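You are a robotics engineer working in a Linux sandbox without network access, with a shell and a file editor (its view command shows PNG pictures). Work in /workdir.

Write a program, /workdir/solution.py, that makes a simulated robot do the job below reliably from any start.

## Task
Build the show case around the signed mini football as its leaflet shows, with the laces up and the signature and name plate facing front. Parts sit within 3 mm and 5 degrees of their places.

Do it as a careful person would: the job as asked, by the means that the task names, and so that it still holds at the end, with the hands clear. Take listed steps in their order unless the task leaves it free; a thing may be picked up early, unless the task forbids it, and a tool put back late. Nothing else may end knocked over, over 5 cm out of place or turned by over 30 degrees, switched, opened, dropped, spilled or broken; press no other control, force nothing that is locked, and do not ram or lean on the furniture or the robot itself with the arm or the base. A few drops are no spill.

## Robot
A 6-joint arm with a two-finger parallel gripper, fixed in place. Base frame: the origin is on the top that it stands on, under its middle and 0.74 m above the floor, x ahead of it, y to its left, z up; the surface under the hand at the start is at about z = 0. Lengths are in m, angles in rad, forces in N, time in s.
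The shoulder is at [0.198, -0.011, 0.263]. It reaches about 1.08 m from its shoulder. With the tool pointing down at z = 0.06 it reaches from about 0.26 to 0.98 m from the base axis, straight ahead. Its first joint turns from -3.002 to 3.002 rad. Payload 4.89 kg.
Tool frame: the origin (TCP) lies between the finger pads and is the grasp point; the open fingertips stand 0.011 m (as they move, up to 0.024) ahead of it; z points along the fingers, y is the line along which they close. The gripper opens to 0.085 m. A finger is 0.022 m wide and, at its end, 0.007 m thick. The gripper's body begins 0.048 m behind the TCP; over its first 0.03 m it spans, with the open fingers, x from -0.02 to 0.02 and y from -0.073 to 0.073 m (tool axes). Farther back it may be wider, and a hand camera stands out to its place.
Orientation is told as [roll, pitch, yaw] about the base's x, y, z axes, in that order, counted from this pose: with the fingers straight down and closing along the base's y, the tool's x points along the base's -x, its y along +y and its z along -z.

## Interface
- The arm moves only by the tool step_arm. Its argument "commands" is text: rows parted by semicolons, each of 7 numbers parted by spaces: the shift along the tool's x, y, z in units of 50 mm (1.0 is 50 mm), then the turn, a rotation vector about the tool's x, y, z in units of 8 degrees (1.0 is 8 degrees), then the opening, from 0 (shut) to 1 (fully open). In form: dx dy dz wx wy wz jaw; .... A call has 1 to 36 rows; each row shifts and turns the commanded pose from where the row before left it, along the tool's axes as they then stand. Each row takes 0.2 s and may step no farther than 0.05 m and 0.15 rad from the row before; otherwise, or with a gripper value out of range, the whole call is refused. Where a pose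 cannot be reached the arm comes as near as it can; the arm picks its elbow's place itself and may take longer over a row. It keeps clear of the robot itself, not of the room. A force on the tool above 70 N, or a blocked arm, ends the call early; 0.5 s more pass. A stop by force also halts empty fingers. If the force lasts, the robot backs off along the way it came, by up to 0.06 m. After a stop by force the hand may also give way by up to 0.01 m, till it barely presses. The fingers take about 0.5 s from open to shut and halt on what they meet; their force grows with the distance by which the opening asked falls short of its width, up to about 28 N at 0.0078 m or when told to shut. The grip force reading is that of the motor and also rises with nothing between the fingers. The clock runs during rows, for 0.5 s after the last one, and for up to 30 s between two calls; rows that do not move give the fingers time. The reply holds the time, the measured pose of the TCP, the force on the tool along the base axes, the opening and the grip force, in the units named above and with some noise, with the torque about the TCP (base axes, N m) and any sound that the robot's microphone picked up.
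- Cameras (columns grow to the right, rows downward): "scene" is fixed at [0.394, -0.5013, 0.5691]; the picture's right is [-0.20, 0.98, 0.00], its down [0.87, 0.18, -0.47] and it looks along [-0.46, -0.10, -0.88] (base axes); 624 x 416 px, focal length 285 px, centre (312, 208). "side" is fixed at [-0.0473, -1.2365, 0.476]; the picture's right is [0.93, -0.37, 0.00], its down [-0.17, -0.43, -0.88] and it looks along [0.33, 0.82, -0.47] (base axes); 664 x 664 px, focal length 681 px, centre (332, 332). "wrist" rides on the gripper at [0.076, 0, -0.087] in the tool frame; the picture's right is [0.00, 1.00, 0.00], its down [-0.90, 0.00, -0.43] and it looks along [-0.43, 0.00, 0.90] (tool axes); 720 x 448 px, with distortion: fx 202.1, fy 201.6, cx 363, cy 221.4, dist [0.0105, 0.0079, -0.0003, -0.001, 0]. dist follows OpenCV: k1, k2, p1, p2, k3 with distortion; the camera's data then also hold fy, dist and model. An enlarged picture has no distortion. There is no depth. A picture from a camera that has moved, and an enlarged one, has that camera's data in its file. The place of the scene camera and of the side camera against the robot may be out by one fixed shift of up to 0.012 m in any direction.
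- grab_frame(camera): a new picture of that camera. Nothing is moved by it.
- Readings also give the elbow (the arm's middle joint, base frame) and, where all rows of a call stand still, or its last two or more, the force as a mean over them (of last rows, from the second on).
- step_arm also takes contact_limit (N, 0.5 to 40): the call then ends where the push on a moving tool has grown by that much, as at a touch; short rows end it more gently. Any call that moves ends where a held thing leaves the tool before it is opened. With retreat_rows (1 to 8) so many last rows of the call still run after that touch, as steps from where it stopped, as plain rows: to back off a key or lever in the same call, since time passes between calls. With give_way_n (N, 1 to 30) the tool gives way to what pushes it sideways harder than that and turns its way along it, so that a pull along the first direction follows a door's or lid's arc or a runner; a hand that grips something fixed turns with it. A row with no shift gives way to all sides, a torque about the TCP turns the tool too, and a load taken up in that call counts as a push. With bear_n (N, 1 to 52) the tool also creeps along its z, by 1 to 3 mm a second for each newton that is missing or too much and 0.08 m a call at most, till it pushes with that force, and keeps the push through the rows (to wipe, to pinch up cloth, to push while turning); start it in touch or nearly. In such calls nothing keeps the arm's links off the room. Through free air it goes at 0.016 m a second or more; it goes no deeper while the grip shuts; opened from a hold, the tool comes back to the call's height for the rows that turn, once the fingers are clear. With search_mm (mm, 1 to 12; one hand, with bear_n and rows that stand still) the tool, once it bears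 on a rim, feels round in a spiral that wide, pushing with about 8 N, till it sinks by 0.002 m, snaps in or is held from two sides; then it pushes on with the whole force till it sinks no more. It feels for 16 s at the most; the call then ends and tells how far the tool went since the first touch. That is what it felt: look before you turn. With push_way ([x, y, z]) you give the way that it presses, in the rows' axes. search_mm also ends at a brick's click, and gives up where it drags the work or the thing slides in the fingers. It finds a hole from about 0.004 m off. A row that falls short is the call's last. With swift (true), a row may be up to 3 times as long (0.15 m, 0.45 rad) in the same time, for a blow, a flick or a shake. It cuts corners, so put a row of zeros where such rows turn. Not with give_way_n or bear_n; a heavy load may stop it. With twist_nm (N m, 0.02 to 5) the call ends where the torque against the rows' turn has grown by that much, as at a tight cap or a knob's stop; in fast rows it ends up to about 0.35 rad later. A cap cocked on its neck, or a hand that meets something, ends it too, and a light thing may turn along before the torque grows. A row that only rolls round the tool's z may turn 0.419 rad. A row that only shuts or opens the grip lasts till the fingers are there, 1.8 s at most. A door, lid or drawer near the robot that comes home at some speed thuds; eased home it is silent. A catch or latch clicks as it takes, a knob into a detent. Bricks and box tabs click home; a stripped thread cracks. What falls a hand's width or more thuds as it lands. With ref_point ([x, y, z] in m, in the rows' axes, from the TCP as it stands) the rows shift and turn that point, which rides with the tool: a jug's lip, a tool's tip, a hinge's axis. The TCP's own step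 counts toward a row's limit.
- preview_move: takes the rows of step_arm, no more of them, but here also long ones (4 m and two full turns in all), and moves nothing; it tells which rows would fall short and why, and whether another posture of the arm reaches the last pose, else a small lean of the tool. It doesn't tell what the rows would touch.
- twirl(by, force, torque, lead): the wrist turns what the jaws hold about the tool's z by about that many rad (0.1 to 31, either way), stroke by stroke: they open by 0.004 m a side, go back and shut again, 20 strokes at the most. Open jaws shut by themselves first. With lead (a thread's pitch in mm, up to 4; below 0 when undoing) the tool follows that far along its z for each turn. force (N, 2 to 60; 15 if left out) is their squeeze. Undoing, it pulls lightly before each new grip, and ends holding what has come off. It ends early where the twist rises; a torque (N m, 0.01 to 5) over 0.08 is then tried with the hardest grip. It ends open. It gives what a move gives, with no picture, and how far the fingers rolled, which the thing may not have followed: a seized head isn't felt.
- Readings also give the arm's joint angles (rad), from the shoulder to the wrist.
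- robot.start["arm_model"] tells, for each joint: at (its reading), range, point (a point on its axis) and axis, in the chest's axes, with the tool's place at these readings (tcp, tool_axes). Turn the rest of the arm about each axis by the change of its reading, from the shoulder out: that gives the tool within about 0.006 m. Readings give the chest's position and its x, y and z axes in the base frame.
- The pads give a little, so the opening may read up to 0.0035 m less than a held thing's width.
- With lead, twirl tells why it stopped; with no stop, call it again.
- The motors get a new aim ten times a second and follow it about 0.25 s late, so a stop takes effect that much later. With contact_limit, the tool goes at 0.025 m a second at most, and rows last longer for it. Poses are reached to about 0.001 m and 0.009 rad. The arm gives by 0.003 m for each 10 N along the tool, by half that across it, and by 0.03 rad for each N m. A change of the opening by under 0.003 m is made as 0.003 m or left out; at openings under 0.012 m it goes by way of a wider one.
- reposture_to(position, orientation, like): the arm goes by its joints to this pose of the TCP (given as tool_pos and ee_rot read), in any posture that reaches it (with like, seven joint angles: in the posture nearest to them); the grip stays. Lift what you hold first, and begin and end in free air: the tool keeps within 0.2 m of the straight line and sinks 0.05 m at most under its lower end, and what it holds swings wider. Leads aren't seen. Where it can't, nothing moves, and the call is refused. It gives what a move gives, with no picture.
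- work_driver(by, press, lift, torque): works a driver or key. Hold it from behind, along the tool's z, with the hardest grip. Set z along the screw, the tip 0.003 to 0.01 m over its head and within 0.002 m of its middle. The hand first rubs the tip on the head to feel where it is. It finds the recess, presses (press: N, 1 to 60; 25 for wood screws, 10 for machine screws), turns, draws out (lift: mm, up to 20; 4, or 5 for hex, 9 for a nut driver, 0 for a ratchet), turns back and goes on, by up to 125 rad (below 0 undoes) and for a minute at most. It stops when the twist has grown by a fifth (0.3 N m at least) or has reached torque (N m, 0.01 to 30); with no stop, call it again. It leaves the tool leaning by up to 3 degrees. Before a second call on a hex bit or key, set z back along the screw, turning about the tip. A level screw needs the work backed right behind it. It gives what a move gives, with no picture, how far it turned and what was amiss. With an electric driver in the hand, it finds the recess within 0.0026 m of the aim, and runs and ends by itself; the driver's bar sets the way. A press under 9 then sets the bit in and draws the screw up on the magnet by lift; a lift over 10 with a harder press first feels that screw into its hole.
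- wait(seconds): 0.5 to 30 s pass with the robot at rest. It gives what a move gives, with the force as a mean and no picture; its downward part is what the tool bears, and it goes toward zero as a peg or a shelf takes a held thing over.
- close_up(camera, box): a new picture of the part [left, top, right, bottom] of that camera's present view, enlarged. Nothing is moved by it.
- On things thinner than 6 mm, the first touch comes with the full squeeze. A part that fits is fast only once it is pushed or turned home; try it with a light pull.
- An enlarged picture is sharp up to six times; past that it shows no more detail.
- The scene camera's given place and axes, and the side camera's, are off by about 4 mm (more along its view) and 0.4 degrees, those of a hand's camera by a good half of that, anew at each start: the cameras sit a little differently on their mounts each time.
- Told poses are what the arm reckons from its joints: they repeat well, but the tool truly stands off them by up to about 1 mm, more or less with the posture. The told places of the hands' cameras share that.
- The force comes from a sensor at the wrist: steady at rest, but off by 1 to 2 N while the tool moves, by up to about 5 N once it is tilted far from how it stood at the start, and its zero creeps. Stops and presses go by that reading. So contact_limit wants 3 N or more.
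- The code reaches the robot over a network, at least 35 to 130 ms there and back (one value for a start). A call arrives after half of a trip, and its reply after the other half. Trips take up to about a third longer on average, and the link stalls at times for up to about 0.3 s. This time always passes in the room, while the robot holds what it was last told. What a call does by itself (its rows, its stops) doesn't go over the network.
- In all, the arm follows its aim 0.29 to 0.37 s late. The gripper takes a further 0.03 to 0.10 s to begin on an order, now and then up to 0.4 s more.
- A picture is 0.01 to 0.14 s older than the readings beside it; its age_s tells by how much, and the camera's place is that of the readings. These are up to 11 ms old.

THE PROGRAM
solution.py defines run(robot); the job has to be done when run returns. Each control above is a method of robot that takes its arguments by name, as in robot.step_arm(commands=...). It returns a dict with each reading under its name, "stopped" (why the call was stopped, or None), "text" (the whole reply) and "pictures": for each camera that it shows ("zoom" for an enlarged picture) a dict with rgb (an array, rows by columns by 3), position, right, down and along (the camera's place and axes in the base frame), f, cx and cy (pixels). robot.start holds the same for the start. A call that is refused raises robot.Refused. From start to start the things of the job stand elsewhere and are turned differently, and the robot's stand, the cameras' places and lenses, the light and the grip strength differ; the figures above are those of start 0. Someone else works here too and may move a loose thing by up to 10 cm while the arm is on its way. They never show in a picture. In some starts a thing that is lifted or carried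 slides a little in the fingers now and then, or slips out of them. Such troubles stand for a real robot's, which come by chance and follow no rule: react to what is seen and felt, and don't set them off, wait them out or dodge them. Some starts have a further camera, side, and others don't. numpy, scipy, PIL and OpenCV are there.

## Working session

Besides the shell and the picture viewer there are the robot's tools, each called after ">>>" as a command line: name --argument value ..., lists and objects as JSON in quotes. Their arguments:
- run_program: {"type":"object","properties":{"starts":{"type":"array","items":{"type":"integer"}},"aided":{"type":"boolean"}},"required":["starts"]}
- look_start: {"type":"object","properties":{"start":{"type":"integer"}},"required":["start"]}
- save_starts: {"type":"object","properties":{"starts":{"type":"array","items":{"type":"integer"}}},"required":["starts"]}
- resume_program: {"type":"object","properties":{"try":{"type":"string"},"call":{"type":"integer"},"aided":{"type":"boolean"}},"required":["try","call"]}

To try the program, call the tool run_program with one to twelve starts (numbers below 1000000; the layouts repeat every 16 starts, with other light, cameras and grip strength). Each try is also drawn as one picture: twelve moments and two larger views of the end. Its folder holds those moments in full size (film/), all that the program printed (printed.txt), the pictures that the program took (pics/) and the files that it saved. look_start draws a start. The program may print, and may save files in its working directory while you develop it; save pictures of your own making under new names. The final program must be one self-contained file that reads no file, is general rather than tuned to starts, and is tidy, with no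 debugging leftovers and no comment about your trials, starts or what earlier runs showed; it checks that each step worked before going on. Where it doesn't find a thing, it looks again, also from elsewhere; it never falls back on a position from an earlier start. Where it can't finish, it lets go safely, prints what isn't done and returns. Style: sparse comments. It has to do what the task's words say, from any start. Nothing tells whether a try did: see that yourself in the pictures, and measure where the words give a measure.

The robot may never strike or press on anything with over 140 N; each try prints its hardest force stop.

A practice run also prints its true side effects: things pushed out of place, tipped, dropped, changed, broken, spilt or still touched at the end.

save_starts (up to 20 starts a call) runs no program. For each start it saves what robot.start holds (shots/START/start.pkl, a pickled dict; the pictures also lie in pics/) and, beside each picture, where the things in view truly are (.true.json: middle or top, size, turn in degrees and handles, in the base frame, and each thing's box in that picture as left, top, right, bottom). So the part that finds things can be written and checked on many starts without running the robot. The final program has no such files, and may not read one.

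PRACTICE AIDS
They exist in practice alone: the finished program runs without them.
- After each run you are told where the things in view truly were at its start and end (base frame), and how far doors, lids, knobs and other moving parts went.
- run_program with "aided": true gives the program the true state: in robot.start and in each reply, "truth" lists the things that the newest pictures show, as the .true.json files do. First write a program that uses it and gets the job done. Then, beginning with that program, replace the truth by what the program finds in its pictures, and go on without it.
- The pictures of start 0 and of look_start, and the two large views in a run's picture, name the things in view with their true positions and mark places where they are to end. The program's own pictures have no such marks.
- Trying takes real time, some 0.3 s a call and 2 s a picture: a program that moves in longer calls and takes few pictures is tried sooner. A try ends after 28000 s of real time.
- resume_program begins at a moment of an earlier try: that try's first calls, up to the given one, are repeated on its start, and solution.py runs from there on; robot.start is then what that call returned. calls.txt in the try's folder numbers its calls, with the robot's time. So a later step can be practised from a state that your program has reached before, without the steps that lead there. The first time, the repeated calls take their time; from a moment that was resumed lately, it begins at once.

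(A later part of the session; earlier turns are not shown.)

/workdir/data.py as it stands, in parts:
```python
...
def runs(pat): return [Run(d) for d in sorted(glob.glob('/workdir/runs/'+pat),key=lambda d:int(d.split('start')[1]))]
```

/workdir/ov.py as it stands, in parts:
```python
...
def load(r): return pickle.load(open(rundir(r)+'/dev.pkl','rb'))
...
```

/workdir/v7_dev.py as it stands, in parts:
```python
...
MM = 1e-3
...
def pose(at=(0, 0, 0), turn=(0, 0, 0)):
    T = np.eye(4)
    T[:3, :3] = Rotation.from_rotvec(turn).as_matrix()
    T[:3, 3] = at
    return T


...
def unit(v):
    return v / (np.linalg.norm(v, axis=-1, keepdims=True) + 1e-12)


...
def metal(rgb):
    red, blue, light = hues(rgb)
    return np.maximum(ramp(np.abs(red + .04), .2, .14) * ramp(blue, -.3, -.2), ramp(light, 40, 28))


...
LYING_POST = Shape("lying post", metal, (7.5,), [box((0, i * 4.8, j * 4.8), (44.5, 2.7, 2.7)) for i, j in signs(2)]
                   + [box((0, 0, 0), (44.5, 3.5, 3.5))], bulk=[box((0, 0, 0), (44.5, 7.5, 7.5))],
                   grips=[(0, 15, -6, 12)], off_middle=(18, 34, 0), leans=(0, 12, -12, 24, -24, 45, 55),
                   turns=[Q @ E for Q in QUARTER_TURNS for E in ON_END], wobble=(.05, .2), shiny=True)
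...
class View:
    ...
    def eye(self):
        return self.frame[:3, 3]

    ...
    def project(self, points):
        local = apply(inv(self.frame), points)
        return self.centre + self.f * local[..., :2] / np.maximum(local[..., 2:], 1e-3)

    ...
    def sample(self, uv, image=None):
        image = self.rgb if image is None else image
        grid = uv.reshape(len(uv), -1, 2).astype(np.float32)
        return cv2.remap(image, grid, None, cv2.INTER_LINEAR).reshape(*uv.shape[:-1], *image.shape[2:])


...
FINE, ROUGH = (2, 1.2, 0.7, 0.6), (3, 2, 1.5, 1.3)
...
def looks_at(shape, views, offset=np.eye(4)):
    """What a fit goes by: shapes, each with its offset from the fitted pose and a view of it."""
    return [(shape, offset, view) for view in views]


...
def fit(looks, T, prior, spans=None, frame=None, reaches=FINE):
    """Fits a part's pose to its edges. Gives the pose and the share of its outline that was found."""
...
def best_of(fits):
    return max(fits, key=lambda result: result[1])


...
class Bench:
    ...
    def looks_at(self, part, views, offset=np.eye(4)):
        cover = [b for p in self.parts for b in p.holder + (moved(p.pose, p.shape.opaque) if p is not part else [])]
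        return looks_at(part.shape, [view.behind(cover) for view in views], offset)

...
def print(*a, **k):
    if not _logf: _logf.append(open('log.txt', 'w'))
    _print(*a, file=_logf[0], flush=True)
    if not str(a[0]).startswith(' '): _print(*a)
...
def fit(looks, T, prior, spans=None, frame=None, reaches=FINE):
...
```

```bash
cd /workdir && cat > drops.py <<'E'
from data import *
def cases(pat='03[67]_*'):
    for r in runs(pat):
        seen=[]
        for d in r.D.get('drops',[]):
            tr=[t for v in d['views'] for t in r.D['truth'].get(v['id'],[]) if 'centre' in t and d['shape'] in t['name']]
            if d['shape']=='post':
                new=[t for t in tr if not any(n=='post' and np.linalg.norm(T[:3,3]-t['centre'])<.008 for n,T,_,_ in d['parts']) and not any(math.dist(t['centre'],s)<.012 for s in seen)]
            else: new=tr
            t=min(new,key=lambda t:math.dist(t['centre'][:2],d['at'][:2])) if new else None
            if t and d['shape']=='post': seen.append(t['centre'])
            yield r,d,t
if __name__=='__main__':
    for r,d,t in cases():
        print(r.name,d['shape'],d['call'],np.round(d['at']*1e3),t and (np.round(np.array(t['centre'])*1e3),t['yaw'],t.get('tilt')),len(d['views']))
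E
python3 drops.py; python3 -c "
import pickle;from solution import *
D=pickle.load(open('runs/036_start47/dev.pkl','rb'));print([t for t in D['end'] if 'post' in t['name']][0])"
```

```text
036_start47 cradle 51 [ 280. -441.  210.] (array([ 209., -387.,   21.]), -112.0, 90) 3
036_start47 post 207 [ 337. -527.  144.] (array([ 332., -566.,   25.]), 81.0, 102) 3
036_start47 post 232 [ 249. -513.  211.] (array([ 207., -622.,   52.]), -88.0, 25) 3
036_start47 post 275 [ 337. -640.  210.] (array([ 301., -696.,   25.]), 90.0, 99) 3
036_start47 post 298 [ 243. -612.  209.] (array([ 215., -669.,   17.]), -170.0, 90) 3
037_start48 cradle 50 [ 225. -406.  210.] (array([ 234., -334.,   17.]), -107.0, 0) 3
037_start48 post 203 [ 205. -672.  210.] (array([ 225., -785.,   54.]), -90.0, 0) 3
037_start48 post 246 [ 260. -450.  143.] (array([ 260., -451.,   53.]), -91.0, 0) 3
037_start48 post 289 [ 209. -767.  210.] (array([ 225., -847.,   54.]), -90.0, 0) 3
037_start48 post 348 [ 261. -574.  146.] (array([ 278., -607.,   30.]), -143.0, 89) 3
037_start49 cradle 55 [ 201. -332.  210.] (array([ 190., -304.,   17.]), -126.0, 0) 3
037_start52 cradle 47 [ 243. -518.  209.] (array([ 202., -554.,   30.]), 70.0, 0) 3
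037_start52 post 270 [ 198. -458.  144.] (array([ 241., -428.,    8.]), -94.0, 90) 3
037_start52 post 340 [ 197. -581.  145.] (array([ 180., -516.,   39.]), -180.0, 99) 3
037_start52 post 384 [ 251. -734.  211.] (array([ 293., -766.,   17.]), -80.0, 90) 3
037_start54 cradle 69 [ 121. -357.  210.] (array([ 115., -286.,    8.]), 116.0, 0) 3
037_start54 post 189 [ 289. -581.  210.] (array([ 325., -685.,   54.]), -90.0, 0) 3
037_start54 post 215 [ 294. -349.  142.] (array([ 374., -337.,    8.]), 77.0, 90) 3
037_start54 post 258 [ 190. -461.  210.] (array([ 198., -522.,   17.]), -135.0, 90) 3
037_start55 cradle 47 [ 237. -428.  210.] (array([ 209., -455.,   30.]), 167.0, 0) 3
037_start55 post 223 [ 203. -472.  211.] (array([ 213., -580.,   54.]), -93.0, 0) 3
037_start55 post 249 [ 211. -348.  180.] (array([ 214., -417.,   67.]), -96.0, 0) 3
037_start55 post 272 [ 322. -456.  146.] (array([ 312., -496.,   30.]), -96.0, 89) 3
037_start56 cradle 51 [ 227. -501.  209.] (array([ 142., -493.,    8.]), 77.0, 0) 3
037_start56 post 234 [ 296. -719.  210.] (array([ 325., -785.,   54.]), -90.0, 0) 3
037_start56 post 277 [ 225. -666.  209.] (array([ 225., -785.,   54.]), -89.0, 0) 3
037_start56 post 336 [ 347. -555.  148.] (array([ 361., -515.,   30.]), 4.0, 90) 3
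037_start56 post 379 [ 273. -695.  210.] (array([ 237., -812.,   54.]), -90.0, 0) 3
037_start58 cradle 49 [ 190. -348.  210.] (array([ 181., -452.,   30.]), 104.0, 0) 3
037_start58 post 226 [ 216. -544.  209.] (array([ 223., -592.,   17.]), 78.0, 90) 3
037_start58 post 249 [ 245. -688.  210.] (array([ 325., -735.,   54.]), -90.0, 0) 3
037_start58 post 292 [ 219. -552.  209.] (array([ 277., -553.,   26.]), 174.0, 77) 3
{'name': 'grooved post', 'centre': [0.208, -0.616, 0.052], 'size': [0.015, 0.015, 0.089], 'yaw': -85.0, 'tilt': 26, 'foot_top_z': [0.009, 0.095]}
```

```bash
cd /workdir && ./lg 037_start49 230 | grep -v "calibrate\|pane \[" | tail -22; echo; ./lg 037_start54 230 | grep -v "calibrate\|pane \[" | grep -B14 -A2 "no way to grip the name"; grep -c PREVIEW runs/037_start49/log.txt
```

```text
 fit26 c201 inspect name plate 0.96 by [-2.5 -0.9 -0.9] [0.7 -0. 0.2] -> [346.2 -127.1 21.1] [0.7 -0. 96.9] ERR [0.2 0.9 -0.9] yaw -83.0 tilt 0
 fit27 c205 pick_up name plate 0.91 by [0.1 -0.9 -0. ] [0. -0. 0.4] -> [345.3 -127.3 22. ] [-0.7 0. -82.7] ERR [-0.7 0.7 -0. ] yaw -83.0 tilt 0
 grip c207 0.0 -> 2.9 28.8 [1.4 0.1 0.5] tool [345.6 -127.5 42.8] [0.6 -0.2 97.2] t 357.4
 fit28 c210 measure_held name plate 0.42 by [0. -0. -0.4] [0. 0. -0.] -> [264.5 -439. 76. ] [-0.1 0.4 101.4] ERR [-0.5 -0. -1. ] yaw 101.0 tilt 1 slid 0.4 0 [0.42 0.42 0.58 0.51]
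 fit32 c211 measure_base base 0.97 by [0.1 0. 0.2] [0. -0. 0.] -> [205.1 -450.2 11.4] [-0.1 0. 101.4] ERR [-0.9 0.8 0.4] yaw 101.0 tilt 0
 settle True 6 calls, off [-0.02 -0.07 -0.28] max 0.13 tilt [-1.1 -3.7 -2.1]
 feel c226 to 54.7 -> True went 8.7 [(0.7, 0.2, 0.6), (0.6, -0.1, 2.0), (0.7, -1.0, 4.6)] rel [-0.7 0. 6. ] [0.2 -0.2 0.1]
 fit33 c227 measure_held name plate 0.75 by [0. -0.5 -0.1] [-0. -0. 0.] -> [263.9 -439. 33.4] [0.1 -0.2 101.5] ERR [-1.1 -1. -0.6] yaw 101.0 tilt 0 slid 0.1 0 [0.75 0.75 0.61 0.56]
 fit37 c229 measure_held name plate 0.51 by [0. 0.3 -1.8] [0. 0. -0.] -> [264.5 -437.8 71.8] [0.1 -0.1 101.5] ERR [-0.5 -0.8 -2.2] yaw 101.0 tilt 0 slid 1.8 0 [0.51 0.51 0.67 0.48]
 fit41 c230 measure_base base 0.95 by [-0.2 0.1 0.1] [-0. -0. -0.] -> [205. -450.4 11.4] [-0.1 0. 101.3] ERR [-1. 0.6 0.4] yaw 101.0 tilt 0
 settle True 9 calls, off [0.11 0.3 -0.31] max 0.42 tilt [-1.2 0.4 4.2]
 feel c247 to 56.6 -> False went 8.9 [(0.7, 0.7, 0.4), (0.7, 0.5, -0.3), (0.4, 0.5, 0.2)] rel [-0.1 0.1 5.8] [-0. -0.1 -0.2]
 feel c253 to 48.7 -> False went 7.7 [(0.5, 0.2, 0.0), (0.8, 0.2, 0.1), (0.8, 0.1, -0.1)] rel [-0.5 0.1 -1.9] [-0. -0.1 -0.2]
 grip c254 12.9 -> 13.0 0.1 [0.5 0.4 0.2] tool [264.3 -438.6 48.7] [0.1 -0.2 -78.9] t 416.8
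 fit42 c256 measure_base base 0.74 by [0.1 -0.3 0.1] [0. -0. 0.1] -> [205.2 -450.2 11.5] [-0.1 0. 101.4] ERR [-0.8 0.8 0.5] yaw 101.0 tilt 0
 fit43 c257 check name plate 0.93 by [0.2 0.3 -0.7] [-0.5 -0.1 -0.4] -> [264.1 -438.2 26.9] [-0.5 -0.1 101. ] ERR [-0.9 0.8 -0.1] yaw 101.0 tilt 0
 fit44 c279 inspect post 0.77 by [-0.3 0.3 -0. ] [-0.1 0. -1.2] -> [323.1 -736.2 53.5] [-0.1 0. 19.7] ERR [-1.9 -1.2 -0.5] yaw -90.0 tilt 0
trouble post the post is not where it was
 grip c280 50.0 -> 50.0 0.1 [0.8 0.5 0.2] tool [386.4 -809.5 303. ] [0.3 0.1 86.2] t 431.7
 TEXT 281 out of reach, approached as far as the arm can: row 1 (row 1: joint 3 at its end (1 is at the shoulder); short by 0.009 m and 0.0 rad)
stopped: the arm did not get there (out of reach); not built in: cradle, football, name plate, post, post, post, post, short pane, short pane, long pane, long pane, lid
 mount [-3.6 -2. -0.1] [0.1 0.1 0.2] gains [0.83 0.81 0.84] calls 282

 fit14 c133 measure_base base 0.91 by [-0.1 0.2 0.1] [0. -0. 0.1] -> [232.6 -404.5 11.4] [0. -0.1 -97.3] ERR [-0.4 -1.5 0.4] yaw -97.0 tilt 0
 fit15 c134 check cradle 0.98 by [0.3 -0.3 -0.5] [-0. -0.8 -0. ] -> [241.9 -406. 24.9] [-0. -0.9 -97.3] ERR [-0.1 -1. -0.1] yaw -97.0 tilt 0
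 fit16 c140 inspect football 0.86 by [0.5 0.4 -0.4] [0. 0. -0.1] -> [347.2 -231.5 34.6] [0. 0. 89.9] ERR [0.2 -1.5 -0.4] yaw -90.0 tilt 0
 fit17 c143 pick_up football 0.74 by [-0.7 0.3 0.6] [0. 0.1 0.1] -> [347.5 -230.8 35.6] [-0. 0. -90.] ERR [0.5 -0.8 0.6] yaw -90.0 tilt 0
 grip c145 0.0 -> 51.5 27.3 [-0.3 0.3 0.7] tool [347.9 -230.4 44.7] [0.2 0.1 -90. ] t 210.6
 fit18 c148 measure_held football 0.61 by [-0.4 0.8 0.2] [0. 0.1 -0. ] -> [243.3 -406. 100.1] [-0.3 -0.3 -97.2] ERR [0.3 -1. 1.1] yaw -97.0 tilt 1 slid -0.2 0 [0.61 0.61 0.63 0.26 0.27]
 fit23 c149 measure_base base 0.89 by [-0.1 0.1 -0.1] [-0. -0. -0.] -> [232.6 -404.4 11.3] [0. -0.1 -97.3] ERR [-0.4 -1.4 0.3] yaw -97.0 tilt 0
 settle True 2 calls, off [-0.31 0.14 0.23] max 0.39 tilt [0. 4. -0.9]
 feel c159 to 65.6 -> False went 9.3 [(-0.1, -0.2, -0.4), (0.0, 0.1, -0.2), (0.1, -0.4, 0.2)] rel [-0.1 -0.4 1.9] [0.2 0. 0. ]
 feel c162 to 62.9 -> True went 2.1 [(0.0, 0.0, -0.3), (-0.2, 0.5, 3.0), (-0.2, 0.9, 5.8)] rel [0.1 -0.4 -0.2] [0.1 0.1 0.1]
 grip c163 61.5 -> 61.6 0.1 [-0.1 0. 0.2] tool [241.2 -405.5 63.5] [0.4 -0.1 -97.2] t 233.8
 fit24 c165 measure_base base 0.93 by [-0.1 -0.2 -0. ] [-0. -0. 0.] -> [232.5 -404.4 11.2] [0. -0.1 -97.3] ERR [-0.5 -1.4 0.2] yaw -97.0 tilt 0
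 fit25 c166 check football 0.77 by [-0. 0.2 0.5] [-0. 0.8 -0.1] -> [242.4 -405.5 55.1] [0. 0.7 -97.4] ERR [0.4 -0.5 1.1] yaw -97.0 tilt 0
 fit26 c172 inspect name plate 0.96 by [0.2 0.1 -2.9] [0.3 0. -0.2] -> [346.6 -96.3 19.1] [0.3 0. 89.9] ERR [1.6 -1.3 -2.9] yaw -90.0 tilt 0
trouble name plate no way to grip the name plate
 grip c173 50.0 -> 50.4 0.0 [-0.3 -0.4 0. ] tool [496.7 -171.1 303.1] [0.1 0. -97.2] t 245.7
 fit27 c182 inspect post 1.00 by [0.1 0.9 0.4] [0.1 0. -1.3] -> [324.9 -686.3 53.9] [0.1 0. 0.2] ERR [-0.1 -1.3 -0.1] yaw -90.0 tilt 0
42
```

```bash
cd /workdir && cat > t_bar.py <<'E'
from drops import *
import time
P=dict(sig=3.0,sat=0.8,end=0.5,met=1,cell=4)
def grain(view, T=None):
    rgb = cv2.GaussianBlur(view.rgb, (0, 0), 0.7)
    slope = cv2.Sobel(np.log(rgb + 10), -1, 1, 0) + 1j * cv2.Sobel(np.log(rgb + 10), -1, 0, 1)
    square = (slope ** 2).sum(-1)
    square = square / (np.abs(square) + P['sat'])
    m = np.dstack([square.real, square.imag, metal(rgb)]).astype(np.float32)
    m = cv2.GaussianBlur(m, (0, 0), P['sig'] * MM * view.f / view.eye[2])
    return m[..., :2] * m[..., 2:] ** P['met']
def bars(views, low, high, count):
    c=P['cell']*MM
    grid = np.stack(np.meshgrid(np.arange(low[0], high[0], c), np.arange(low[1], high[1], c), np.arange(8, 95, 4) * MM), -1)
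    grid = grid.reshape(-1, grid.shape[2], 3)
    maps = [grain(v) for v in views]
    def at(view, image, points):
        return view.sample(view.project(points), image) @ (1, 1j)
    normals, strengths = [], []
    for view, image in zip(views, maps):
        line = at(view, image, grid).ravel()
        across = np.sqrt(line + 1e-9)
        tangent = np.c_[-across.imag, across.real] @ view.frame[:3, :2].T
        normals.append(unit(np.cross(tangent, grid.reshape(-1, 3) - view.eye)) * np.abs(across)[:, None])
        strengths.append(np.abs(line))
    keep = np.argsort(-np.prod(np.array(strengths)+.02, axis=0))[:20000]
    middles, normals = grid.reshape(-1, 3)[keep], np.array(normals)[:, keep]
    axes = np.linalg.eigh(np.einsum("vni,vnj->nij", normals, normals))[1][..., 0]
    steps = np.arange(-60, 61, 6) * MM
    weights = np.where(np.abs(steps) < .043, 1 / 15, -P['end'] / 4 * (np.abs(steps) > .05))
    score = 1
    for view, image in zip(views, maps):
        points = middles[:, None] + steps[:, None] * axes[:, None]
        way = unit(view.project(middles + MM * axes) - view.project(middles)) @ (1, 1j)
        along = -(at(view, image, points) / way[:, None] ** 2).real
        score = score * (np.maximum(np.maximum(along, 0) @ weights, 0) + .02)
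    score = score ** (1 / len(views)) * (middles[:, 2] - .0445 * np.abs(axes[:, 2]) > -.004)
    found = []
    for _ in range(count):
        k = score.argmax(); x = axes[k]; y = unit(np.cross(Z, x)); T = pose(middles[k]); T[:3, :3] = np.c_[x, y, np.cross(x, y)]
        found.append((score[k], T))
        score = score * ((np.linalg.norm(middles - middles[k], axis=1) > .015) | (np.abs(axes @ x) < .95))
    return found
if __name__=='__main__':
  for a in sys.argv[1:]: k,v=a.split('='); P[k]=float(v)
  for r,d,t in cases():
    if d['shape']!='post' or (t['centre'][2]>.052 and t['centre'][2]<.055 and abs(t['centre'][0]-.275)>.045 and abs(t['centre'][0]-.275)<.055): continue
    V=[r.view(v) for v in d['views']]; t0=time.time()
    F=bars(V,d['at'][:2]-.17,d['at'][:2]+.17,20)
    e=[np.linalg.norm(T[:3,3]-t['centre']) for s,T in F]; k=next((i for i in range(20) if e[i]<.02),int(np.argmin(e)))
    print(r.name[4:],np.round(np.array(t['centre'])*1e3),t.get('tilt'),'rank',k,'score %.2f top %.2f'%(F[k][0],F[0][0]),'err',np.round((F[k][1][:3,3]-t['centre'])*1e3),'tilt %.0f'%np.degrees(np.arccos(abs(F[k][1][2,0]))),'%.1fs'%(time.time()-t0))
E
python3 t_bar.py
```

```text
start47 [ 332. -566.   25.] 102 rank 0 score 0.66 top 0.66 err [ 3. -3. -5.] tilt 79 0.5s
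start47 [ 207. -622.   52.] 25 rank 9 score 0.42 top 0.62 err [ -0.  -1. -12.] tilt 24 0.4s
start47 [ 301. -696.   25.] 99 rank 3 score 0.56 top 0.69 err [ 6.  2. -1.] tilt 81 0.4s
start47 [ 215. -669.   17.] 90 rank 0 score 0.67 top 0.67 err [-2. -1.  3.] tilt 84 0.4s
start48 [ 260. -451.   53.] 0 rank 15 score 0.31 top 0.43 err [ 26. -25. -29.] tilt 86 0.4s
start48 [ 278. -607.   30.] 89 rank 0 score 0.54 top 0.54 err [-3.  3.  2.] tilt 89 0.4s
start52 [ 241. -428.    8.] 90 rank 0 score 0.50 top 0.50 err [3. 4. 0.] tilt 90 0.4s
start52 [ 180. -516.   39.] 99 rank 0 score 0.62 top 0.62 err [-5.  1. -3.] tilt 80 0.4s
start52 [ 293. -766.   17.] 90 rank 1 score 0.48 top 0.52 err [ 4. -2. -1.] tilt 86 0.4s
start54 [ 374. -337.    8.] 90 rank 0 score 0.49 top 0.49 err [ 2. -2.  0.] tilt 88 0.4s
start54 [ 198. -522.   17.] 90 rank 0 score 0.54 top 0.54 err [ 2.  3. 15.] tilt 90 0.4s
start55 [ 213. -580.   54.] 0 rank 5 score 0.37 top 0.39 err [0. 6. 2.] tilt 0 0.4s
start55 [ 214. -417.   67.] 0 rank 1 score 0.35 top 0.36 err [  3.  -5. -19.] tilt 0 0.4s
start55 [ 312. -496.   30.] 89 rank 0 score 0.71 top 0.71 err [-0. -2.  6.] tilt 87 0.4s
start56 [ 361. -515.   30.] 90 rank 0 score 0.64 top 0.64 err [-0.  6. -6.] tilt 87 0.4s
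start56 [ 237. -812.   54.] 0 rank 2 score 0.45 top 0.55 err [86. 31. -6.] tilt 1 0.3s
start58 [ 223. -592.   17.] 90 rank 0 score 0.67 top 0.67 err [ 3.  2. -1.] tilt 88 0.4s
start58 [ 277. -553.   26.] 77 rank 0 score 0.67 top 0.67 err [-0. -1.  6.] tilt 73 0.4s
```

```bash
cd /workdir && cat > t_bar2.py <<'E'
from t_bar import *
def refine(views,T):
    looks=looks_at(LYING_POST,views)
    T,s=fit(looks,T,[.01,.006,.012,.05,.15,.1],[.012,.004,.012,0,.06,.03],reaches=ROUGH[:2])
    return best_of(fit(looks,T@pose(turn=roll*X),[.005,.003,.005,.3,.1,.1],[.004,.002,.003,0,0,0],reaches=ROUGH[1:]) for roll in (0,.5,-.5))
for a in sys.argv[1:]: k,v=a.split('='); P[k]=float(v)
for r,d,t in cases():
    if d['shape']!='post': continue
    V=[r.view(v) for v in d['views']]; t0=time.time()
    posts=[u['centre'] for v in d['views'] for u in r.D['truth'].get(v['id'],[]) if 'post' in u['name']]
    F=[(s,*refine(V,T)) for s,T in bars(V,d['at'][:2]-.17,d['at'][:2]+.17,12)]
    true=[(sh,s,T) for s,T,sh in F if np.linalg.norm(T[:3,3]-t['centre'])<.02]
    false=sorted([(round(sh,2),round(float(s),2)) for s,T,sh in F if min(np.linalg.norm(T[:3,3]-p) for p in posts)>.04],reverse=True)[:2]
    out=''
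    if true: sh,s,T=max(true,key=lambda x:x[0]); out=f"{sh:.2f} {s:.2f} err {np.round((T[:3,3]-t['centre'])*1e3,1)} tilt {np.degrees(np.arccos(abs(T[2,0]))):.0f}"
    print(r.name[9:],np.round(np.array(t['centre'])*1e3),t.get('tilt'),out,'false',false,'%.0fs'%(time.time()-t0))
E
python3 t_bar2.py
```

```text
47 [ 332. -566.   25.] 102 0.88 0.63 err [-0.8 -0.6 -0.1] tilt 79 false [(0.61, 0.51), (0.58, 0.48)] 10s
47 [ 207. -622.   52.] 25 0.57 0.42 err [ 0.8 -3.2 -7.5] tilt 23 false [(0.75, 0.41), (0.48, 0.4)] 14s
47 [ 301. -696.   25.] 99 0.83 0.52 err [-0.6 -0.4 -0.8] tilt 81 false [(0.7, 0.5), (0.64, 0.51)] 13s
47 [ 215. -669.   17.] 90 0.88 0.54 err [-0.2 -0.8 -0.2] tilt 90 false [] 9s
48 [ 225. -785.   54.] 0  false [(0.72, 0.35), (0.7, 0.39)] 13s
48 [ 260. -451.   53.] 0  false [(0.71, 0.33), (0.7, 0.43)] 10s
48 [ 225. -847.   54.] 0 0.81 0.36 err [-0.5 -0.1 -0.1] tilt 0 false [(0.83, 0.39), (0.83, 0.33)] 13s
48 [ 278. -607.   30.] 89 0.84 0.46 err [-0.5  0.5 -0.1] tilt 88 false [(0.75, 0.4), (0.73, 0.45)] 9s
52 [ 241. -428.    8.] 90 0.84 0.50 err [ 0.9 -0.3 -0.2] tilt 89 false [(0.6, 0.44), (0.59, 0.39)] 8s
52 [ 180. -516.   39.] 99 0.72 0.62 err [-2.8  0.3 -0.6] tilt 81 false [] 13s
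52 [ 293. -766.   17.] 90 0.78 0.48 err [-0.8 -0.8 -0.3] tilt 89 false [(0.75, 0.52), (0.75, 0.47)] 10s
54 [ 325. -685.   54.] 0  false [(0.7, 0.38), (0.66, 0.45)] 15s
54 [ 374. -337.    8.] 90 0.91 0.44 err [-0.1 -2.1 -2.2] tilt 89 false [(0.61, 0.46), (0.61, 0.42)] 10s
54 [ 198. -522.   17.] 90 0.81 0.49 err [-0.2 -1.7 -0.7] tilt 89 false [(0.63, 0.42), (0.58, 0.38)] 12s
55 [ 213. -580.   54.] 0 0.69 0.37 err [-0.4 -2.8 -0.4] tilt 4 false [(0.69, 0.34), (0.64, 0.36)] 13s
55 [ 214. -417.   67.] 0 0.74 0.31 err [ 0.2 -2.3 -2.5] tilt 0 false [(0.49, 0.32), (0.49, 0.29)] 16s
55 [ 312. -496.   30.] 89 0.82 0.52 err [ 0.6 -1.  -0.1] tilt 90 false [(0.68, 0.49)] 9s
56 [ 325. -785.   54.] 0 0.82 0.43 err [ 0.   0.5 -1. ] tilt 0 false [(0.76, 0.4), (0.75, 0.5)] 11s
56 [ 225. -785.   54.] 0 0.88 0.36 err [-0.3  0.1 -0.9] tilt 0 false [(0.83, 0.42), (0.83, 0.37)] 12s
56 [ 361. -515.   30.] 90 0.91 0.52 err [0.3 0.  0. ] tilt 90 false [(0.7, 0.44), (0.65, 0.43)] 13s
56 [ 237. -812.   54.] 0  false [(0.75, 0.4), (0.74, 0.48)] 13s
58 [ 223. -592.   17.] 90 0.82 0.65 err [ 1.3  1.3 -0.9] tilt 90 false [(0.7, 0.44), (0.59, 0.46)] 9s
58 [ 325. -735.   54.] 0  false [] 11s
58 [ 277. -553.   26.] 77 0.80 0.67 err [0.7 1.3 1.4] tilt 76 false [(0.64, 0.5)] 11s
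```

```bash
cd /workdir && wc -l src/*.py && cat mk.sh && cat src/a_geo.py src/b_shapes.py
```

```text
  134 src/a_geo.py
  170 src/b_shapes.py
  180 src/c_fit.py
  176 src/d_arm.py
   96 src/e_eyes.py
  112 src/f_find.py
  472 src/g_job.py
 1340 total
#!/bin/bash
# mk.sh [extra files]: builds solution.py
cd /workdir && cat src/[a-z]_*.py "$@" > solution.py && python3 -c "import solution" && wc -l solution.py
"""Builds the football show case in the order of its leaflet.

Every part is found by its colour, then measured by fitting its edges in enlarged pictures of
the hand camera. Held parts are measured again over their places, felt in, and checked afterwards.
"""
import contextlib
import copy
import itertools
import math

import cv2
import numpy as np
from scipy.ndimage import gaussian_filter1d
from scipy.optimize import least_squares
from scipy.spatial.transform import Rotation

MM = 1e-3
X, Y, Z = np.eye(3)


class Trouble(Exception):
    """A step did not work."""


class NoViewpoint(Trouble):
    pass


class BaseMoved(Trouble):
    pass


# ---------------------------------------------------------------- poses (4 x 4 matrices)

def pose(at=(0, 0, 0), turn=(0, 0, 0)):
    T = np.eye(4)
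    T[:3, :3] = Rotation.from_rotvec(turn).as_matrix()
    T[:3, 3] = at
    return T


def flat(x, y, z, yaw=0.0):
    return pose((x, y, z), yaw * Z)


def inv(T):
    return np.linalg.inv(T)


def apply(T, points):
    return np.asarray(points) @ T[:3, :3].T + T[:3, 3]


def shifted(T, by):
    return pose(by) @ T


def turn_of(T):
    return Rotation.from_matrix(T[:3, :3]).as_rotvec()


def gap(A, B):
    """Distance and angle between two poses."""
    D = inv(A) @ B
    return np.linalg.norm(D[:3, 3]), np.linalg.norm(turn_of(D))


def yaw_of(T):
    return math.atan2(T[1, 0] - T[0, 1], T[0, 0] + T[1, 1])


def wrap(angle):
    return (angle + math.pi) % math.tau - math.pi


def unit(v):
    return v / (np.linalg.norm(v, axis=-1, keepdims=True) + 1e-12)


def dot(a, b):
    return (a * b).sum(-1)


def ramp(v, low, high):
    return np.clip((v - low) / (high - low), 0, 1)


def signs(n):
    return np.array(list(itertools.product((-1.0, 1.0), repeat=n)))


def box(centre, half):
    """A box given in millimetres, as (pose, half sizes)."""
    return pose(np.array(centre) * MM), np.array(half) * MM


def moved(T, boxes):
    return [(T @ B, half) for B, half in boxes]


def corners(boxes):
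    return np.vstack([apply(B, signs(3) * half) for B, half in boxes])


def inside(points, boxes, margin=0.0):
    hit = np.zeros(len(points), bool)
    for B, half in boxes:
        hit |= (np.abs(apply(inv(B), points)) < half + margin).all(1)
    return hit


def hidden(points, eye, boxes):
    """Which points a box hides from the eye."""
    hit = np.zeros(len(points), bool)
    for B, half in boxes:
        local = inv(B)
        p = apply(local, points)
        ray = apply(local, eye) - p + 1e-12
        a, b = (-half - p) / ray, (half - p) / ray
        enter, leave = np.minimum(a, b).max(1), np.maximum(a, b).min(1)
        hit |= (enter < leave) & (leave > 0) & (enter < 1)
    return hit


def clearance(first, second):
    """A lower bound on the distance between two sets of boxes; below zero they overlap."""
    least = math.inf
    for (A, a), (B, b) in itertools.product(first, second):
        apart = B[:3, 3] - A[:3, 3]
        if np.linalg.norm(apart) - np.linalg.norm(a) - np.linalg.norm(b) < least:
            u, v = A[:3, :3].T, B[:3, :3].T
            axes = unit(np.vstack([u, v, np.cross(u[:, None], v).reshape(9, 3) + 1e-6 * Z]))
            least = min(least, (np.abs(axes @ apart) - np.abs(axes @ u.T) @ a - np.abs(axes @ v.T) @ b).max())
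    return least


# ---------------------------------------------------------------- colours (of white-balanced pixels)

def hues(rgb):
    r, g, b = np.moveaxis(rgb + 6.0, -1, 0)
    return np.log(r / g), np.log(b / g), (r + g + b) / 3


def salmon(rgb):
    red, blue, light = hues(rgb)
    return ramp(red, .06, .12) * ramp(red, .48, .4) * ramp(blue + .5 * red, -.19, -.11) * ramp(light, 30, 45)


def wood(rgb):
    red, blue, light = hues(rgb)
    return ramp(red, .02, .08) * ramp(blue + .5 * red, -.11, -.17) * ramp(blue, -.58, -.48) * ramp(light, 30, 45)


def green(rgb):
    red, blue, light = hues(rgb)
    return ramp(red, -.42, -.6) * ramp(blue, -.2, -.35) * ramp(light, 18, 30)


def leather(rgb):
    red, blue, light = hues(rgb)
    return ramp(red - blue, .54, .66) * ramp(red, .18, .28) * ramp(blue, -.08, -.16)


def gold(rgb):
    red, blue, light = hues(rgb)
    return ramp(blue, -.48, -.62) * ramp(red, -.02, .08) * ramp(red, .42, .32) * ramp(light, 12, 20)


def metal(rgb):
    red, blue, light = hues(rgb)
    return np.maximum(ramp(np.abs(red + .04), .2, .14) * ramp(blue, -.3, -.2), ramp(light, 40, 28))


def cyan(rgb):
    red, blue, light = hues(rgb)
    return ramp(red, -.04, -.12) * ramp(blue - red, 0, .12) * ramp(light, 25, 40)


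def black(rgb):
    red, blue, light = hues(rgb)
    return ramp(light, 75, 50) * ramp(np.hypot(red, blue), .6, .4)


# ---------------------------------------------------------------- the parts

HALF_TURN = [np.eye(4), pose(turn=math.pi * Z)]
QUARTER_TURNS = [pose(turn=k * math.pi / 2 * Z) for k in range(4)]
ON_END = [pose(turn=side * math.pi / 2 * Y) for side in (-1, 1)]


class Shape:
    """A part made of boxes with rounded edges, less some cut-out boxes; the origin is its middle.

    `levels` are the heights of its middle and of its plainest cross-sections before it is taken,
    `grips` are (turn about z, width, height of the fingertips, depth between the pads), all in millimetres;
    the hand takes them `off_middle`, at one of the `leans` (degrees). `holder` is the box that it first stands in,
    `turns` are the ways round that it may be built in, `wobble` is how far it may be tilted about x and y,
    and `proof` is the share of its outline that a close look must find.
    """

    def __init__(self, name, colour, levels, boxes, cuts=(), bulk=None, bevel=0.7, piece=3.0,
                 grips=(), off_middle=(0,), leans=(0, 12, -12, 24, -24, 36, -36, 48, -48),
                 holder=(), turns=HALF_TURN, wobble=(.02, .003), proof=0.65, shiny=False):
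        self.name, self.colour, self.shiny, self.bevel = name, colour, shiny, bevel * MM
        self.rest, *self.levels = np.array(levels) * MM
        self.grips, self.off_middle, self.leans = grips, np.array(off_middle) * MM, np.radians(leans)
        self.holder, self.turns, self.wobble, self.proof = list(holder), turns, wobble, proof
        self.opaque, self.bulk, self.kind = boxes, bulk or boxes, self
        self.half = np.abs(corners(self.bulk)).max(0)
        pieces = []
        for (B, half), axis, side in itertools.product([*boxes, *cuts], range(3), signs(2)):
            along, u, v = np.roll(np.eye(3), -axis, 0)
            length = 2 * half[axis] - 2 * self.bevel - 0.6 * MM
            if length < 1.2 * MM:
                continue
            n = math.ceil(length / piece / MM)
            steps = ((np.arange(n) + .5) / n - .5) * length
            points = B[:3, 3] + half * (side[0] * u + side[1] * v) + steps[:, None] * along
            around = [points + 0.1 * MM * (a * u + b * v) for a, b in signs(2)]
            solid = np.array([inside(q, boxes) & ~inside(q, cuts) for q in around])
            for k in np.flatnonzero(solid.sum(0) == 1):
                a, b = signs(2)[solid[:, k].argmax()]
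                pieces.append([points[k], along * length / n / 2, -a * u, -b * v])
        self.pieces = np.array(pieces)

    def guise(self, kind, support):
        """This shape as a part of the given kind that has got out of place and rests at the given height."""
        other = copy.copy(self)
        other.kind, other.rest = kind, support * MM + self.half[2]
        other.levels = [other.rest + self.half[2]]
        return other

    def outline(self, eye):
        """Pieces of the edges in sight: middles, half lengths, normals, and which are creases, not outline."""
        points, along, n1, n2 = np.moveaxis(self.pieces, 1, 0)
        sight = unit(eye - points)
        out = unit(np.cross(along, sight))
        out *= np.sign(dot(out, n1 + n2))[:, None]
        facing = np.sort([dot(n1, sight), dot(n2, sight)], axis=0)
        crease = facing[0] > 0.12
        normal = np.where(crease[:, None], unit(n1 + n2), out)
        keep = (facing[1] > 0) & ~hidden(points + 0.3 * MM * normal, eye, self.opaque) & (crease | (facing[0] < 0))
        return (points + self.bevel * (normal - n1 - n2))[keep], along[keep], out[keep], crease[keep]

    def flank(self, x, z):
        """Points of the front where writing would be, for x and z from -1 to 1."""
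        return np.stack(np.broadcast_arrays(.85 * x, -1.0, .3 + .5 * z), -1) * self.half


class Ball(Shape):
    @staticmethod
    def radius(x):
        return 26.7 * MM * (1 - (x / (47.5 * MM)) ** 2) ** 0.77

    def outline(self, eye):
        x = np.tile(np.linspace(-45, 45, 31) * MM, 2)
        r = self.radius(x)
        slope = (self.radius(x + 1e-5) - r) / 1e-5
        reach = (r + slope * (eye[0] - x)) / math.hypot(eye[1], eye[2])
        angle = math.atan2(eye[2], eye[1]) + np.repeat([-1, 1], 31) * np.arccos(np.clip(reach, -1, 1))
        points = np.c_[x, r * np.cos(angle), r * np.sin(angle)]
        out = unit(np.c_[-slope, np.cos(angle), np.sin(angle)])
        keep = np.abs(reach) < 1
        return points[keep], (unit(np.cross(out, eye - points)) * MM)[keep], out[keep], ~keep[keep]

    def flank(self, x, z):
        radius, angle = self.radius(22 * MM * x), np.radians(30 + 22 * z)
        return np.stack([22 * MM * x, -radius * np.cos(angle), radius * np.sin(angle)], -1)


def pane(name, half):
    rim = [b for i in (-1, 1) for b in (box((i * (half - .5), 0, 0), (.5, 1.5, 37)), box((0, 0, i * 36.5), (half, 1.5, .5)))]
    return Shape(name, cyan, (46, 83), rim, bulk=[box((0, 0, 0), (half, 1.5, 37))],
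                 bevel=0.3, piece=4, grips=[(0, 3, 7, 30)], holder=[box((0, 0, -30), (half + 7, 8, 7))])


CASE_Y, POST_X, POST_Y, SLOT_Y = 9.8, 62.05, 45.05, -60.4
BOARD = Shape("board", wood, (4.5, 9), [box((0, 0, 0), (130, 115, 4.5))], piece=10)
BASE = Shape("base", salmon, (11, 20), [box((0, 0, 0), (80.15, 72.15, 11))],
             [box((i * POST_X, CASE_Y + j * POST_Y, 4), (7.85, 7.85, 7)) for i, j in signs(2)]
             + [box((0, CASE_Y, 9), (29.15, 21.4, 2)), box((0, SLOT_Y, 7), (35.6, 2.05, 4))],
             piece=4, turns=[np.eye(4)])
CRADLE = Shape("cradle", green, (13, 18), [box((0, 0, 0), (28.4, 21, 8))], [box((0, 0, 4), (24.4, 17, 4))],
               grips=[(0, 42, -1.5, 9.5), (90, 57, -1.5, 9.5)], wobble=(.2, .2))
BALL = Ball("football", leather, (35, 38),
            [box((0, 0, 0), half) for half in ((46, 8, 8), (33, 17, 17), (22, 26, 12), (22, 12, 26))],
            grips=[(0, 52, -12, 24)], holder=[box((0, 0, -22), (29, 22, 4))], turns=[np.eye(4)], proof=0.45)
PLATE = Shape("name plate", gold, (22, 32), [box((0, 0, 0), (35, 1.4, 13))], bevel=0.4,
              grips=[(0, 3, -2.5, 15.5)], holder=[box((0, 0, -9), (42, 8, 4))], turns=[np.eye(4)])
POST = Shape("post", metal, (53.5, 28, 50, 74, 96), [box((i * 4.8, j * 4.8, 0), (2.7, 2.7, 44.5)) for i, j in signs(2)]
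             + [box((0, 0, 0), (3.5, 3.5, 44.5))], bulk=[box((0, 0, 0), (7.5, 7.5, 44.5))],
             grips=[(0, 15, 12.5, 32), (90, 15, 12.5, 32)], holder=[box((0, 0, -37.5), (14, 14, 7))],
             turns=QUARTER_TURNS, wobble=(.01, .01), proof=0.8, shiny=True)
LYING_POST = Shape("lying post", metal, (7.5,), [box((0, i * 4.8, j * 4.8), (44.5, 2.7, 2.7)) for i, j in signs(2)]
                   + [box((0, 0, 0), (44.5, 3.5, 3.5))], bulk=[box((0, 0, 0), (44.5, 7.5, 7.5))],
                   grips=[(0, 15, -6, 12)], off_middle=(18, 34, 0), leans=(0, 12, -12, 24, -24, 45, 55),
                   turns=[Q @ E for Q in QUARTER_TURNS for E in ON_END], wobble=(.05, .2), shiny=True)
SHORT_PANE, LONG_PANE = pane("short pane", 40.5), pane("long pane", 57.5)
LID = Shape("lid", black, (25, 19),
            [b for i in (-1, 1) for b in (box((i * 72.8, 0, -9.7), (1.5, 57.3, 6.3)),
                                             box((0, i * 55.8, -9.7), (74.3, 1.5, 6.3)))],
            bulk=[box((0, 0, -9.7), (74.3, 57.3, 6.3)), box((0, 0, 6), (11.5, 11.5, 10))], piece=5,
            grips=[(0, 23, -1, 17), (90, 23, -1, 17)], proof=0.5)
STRAYS = [CRADLE.guise(CRADLE, 0), *(LYING_POST.guise(POST, support) for support in (0, 9, 22))]
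```

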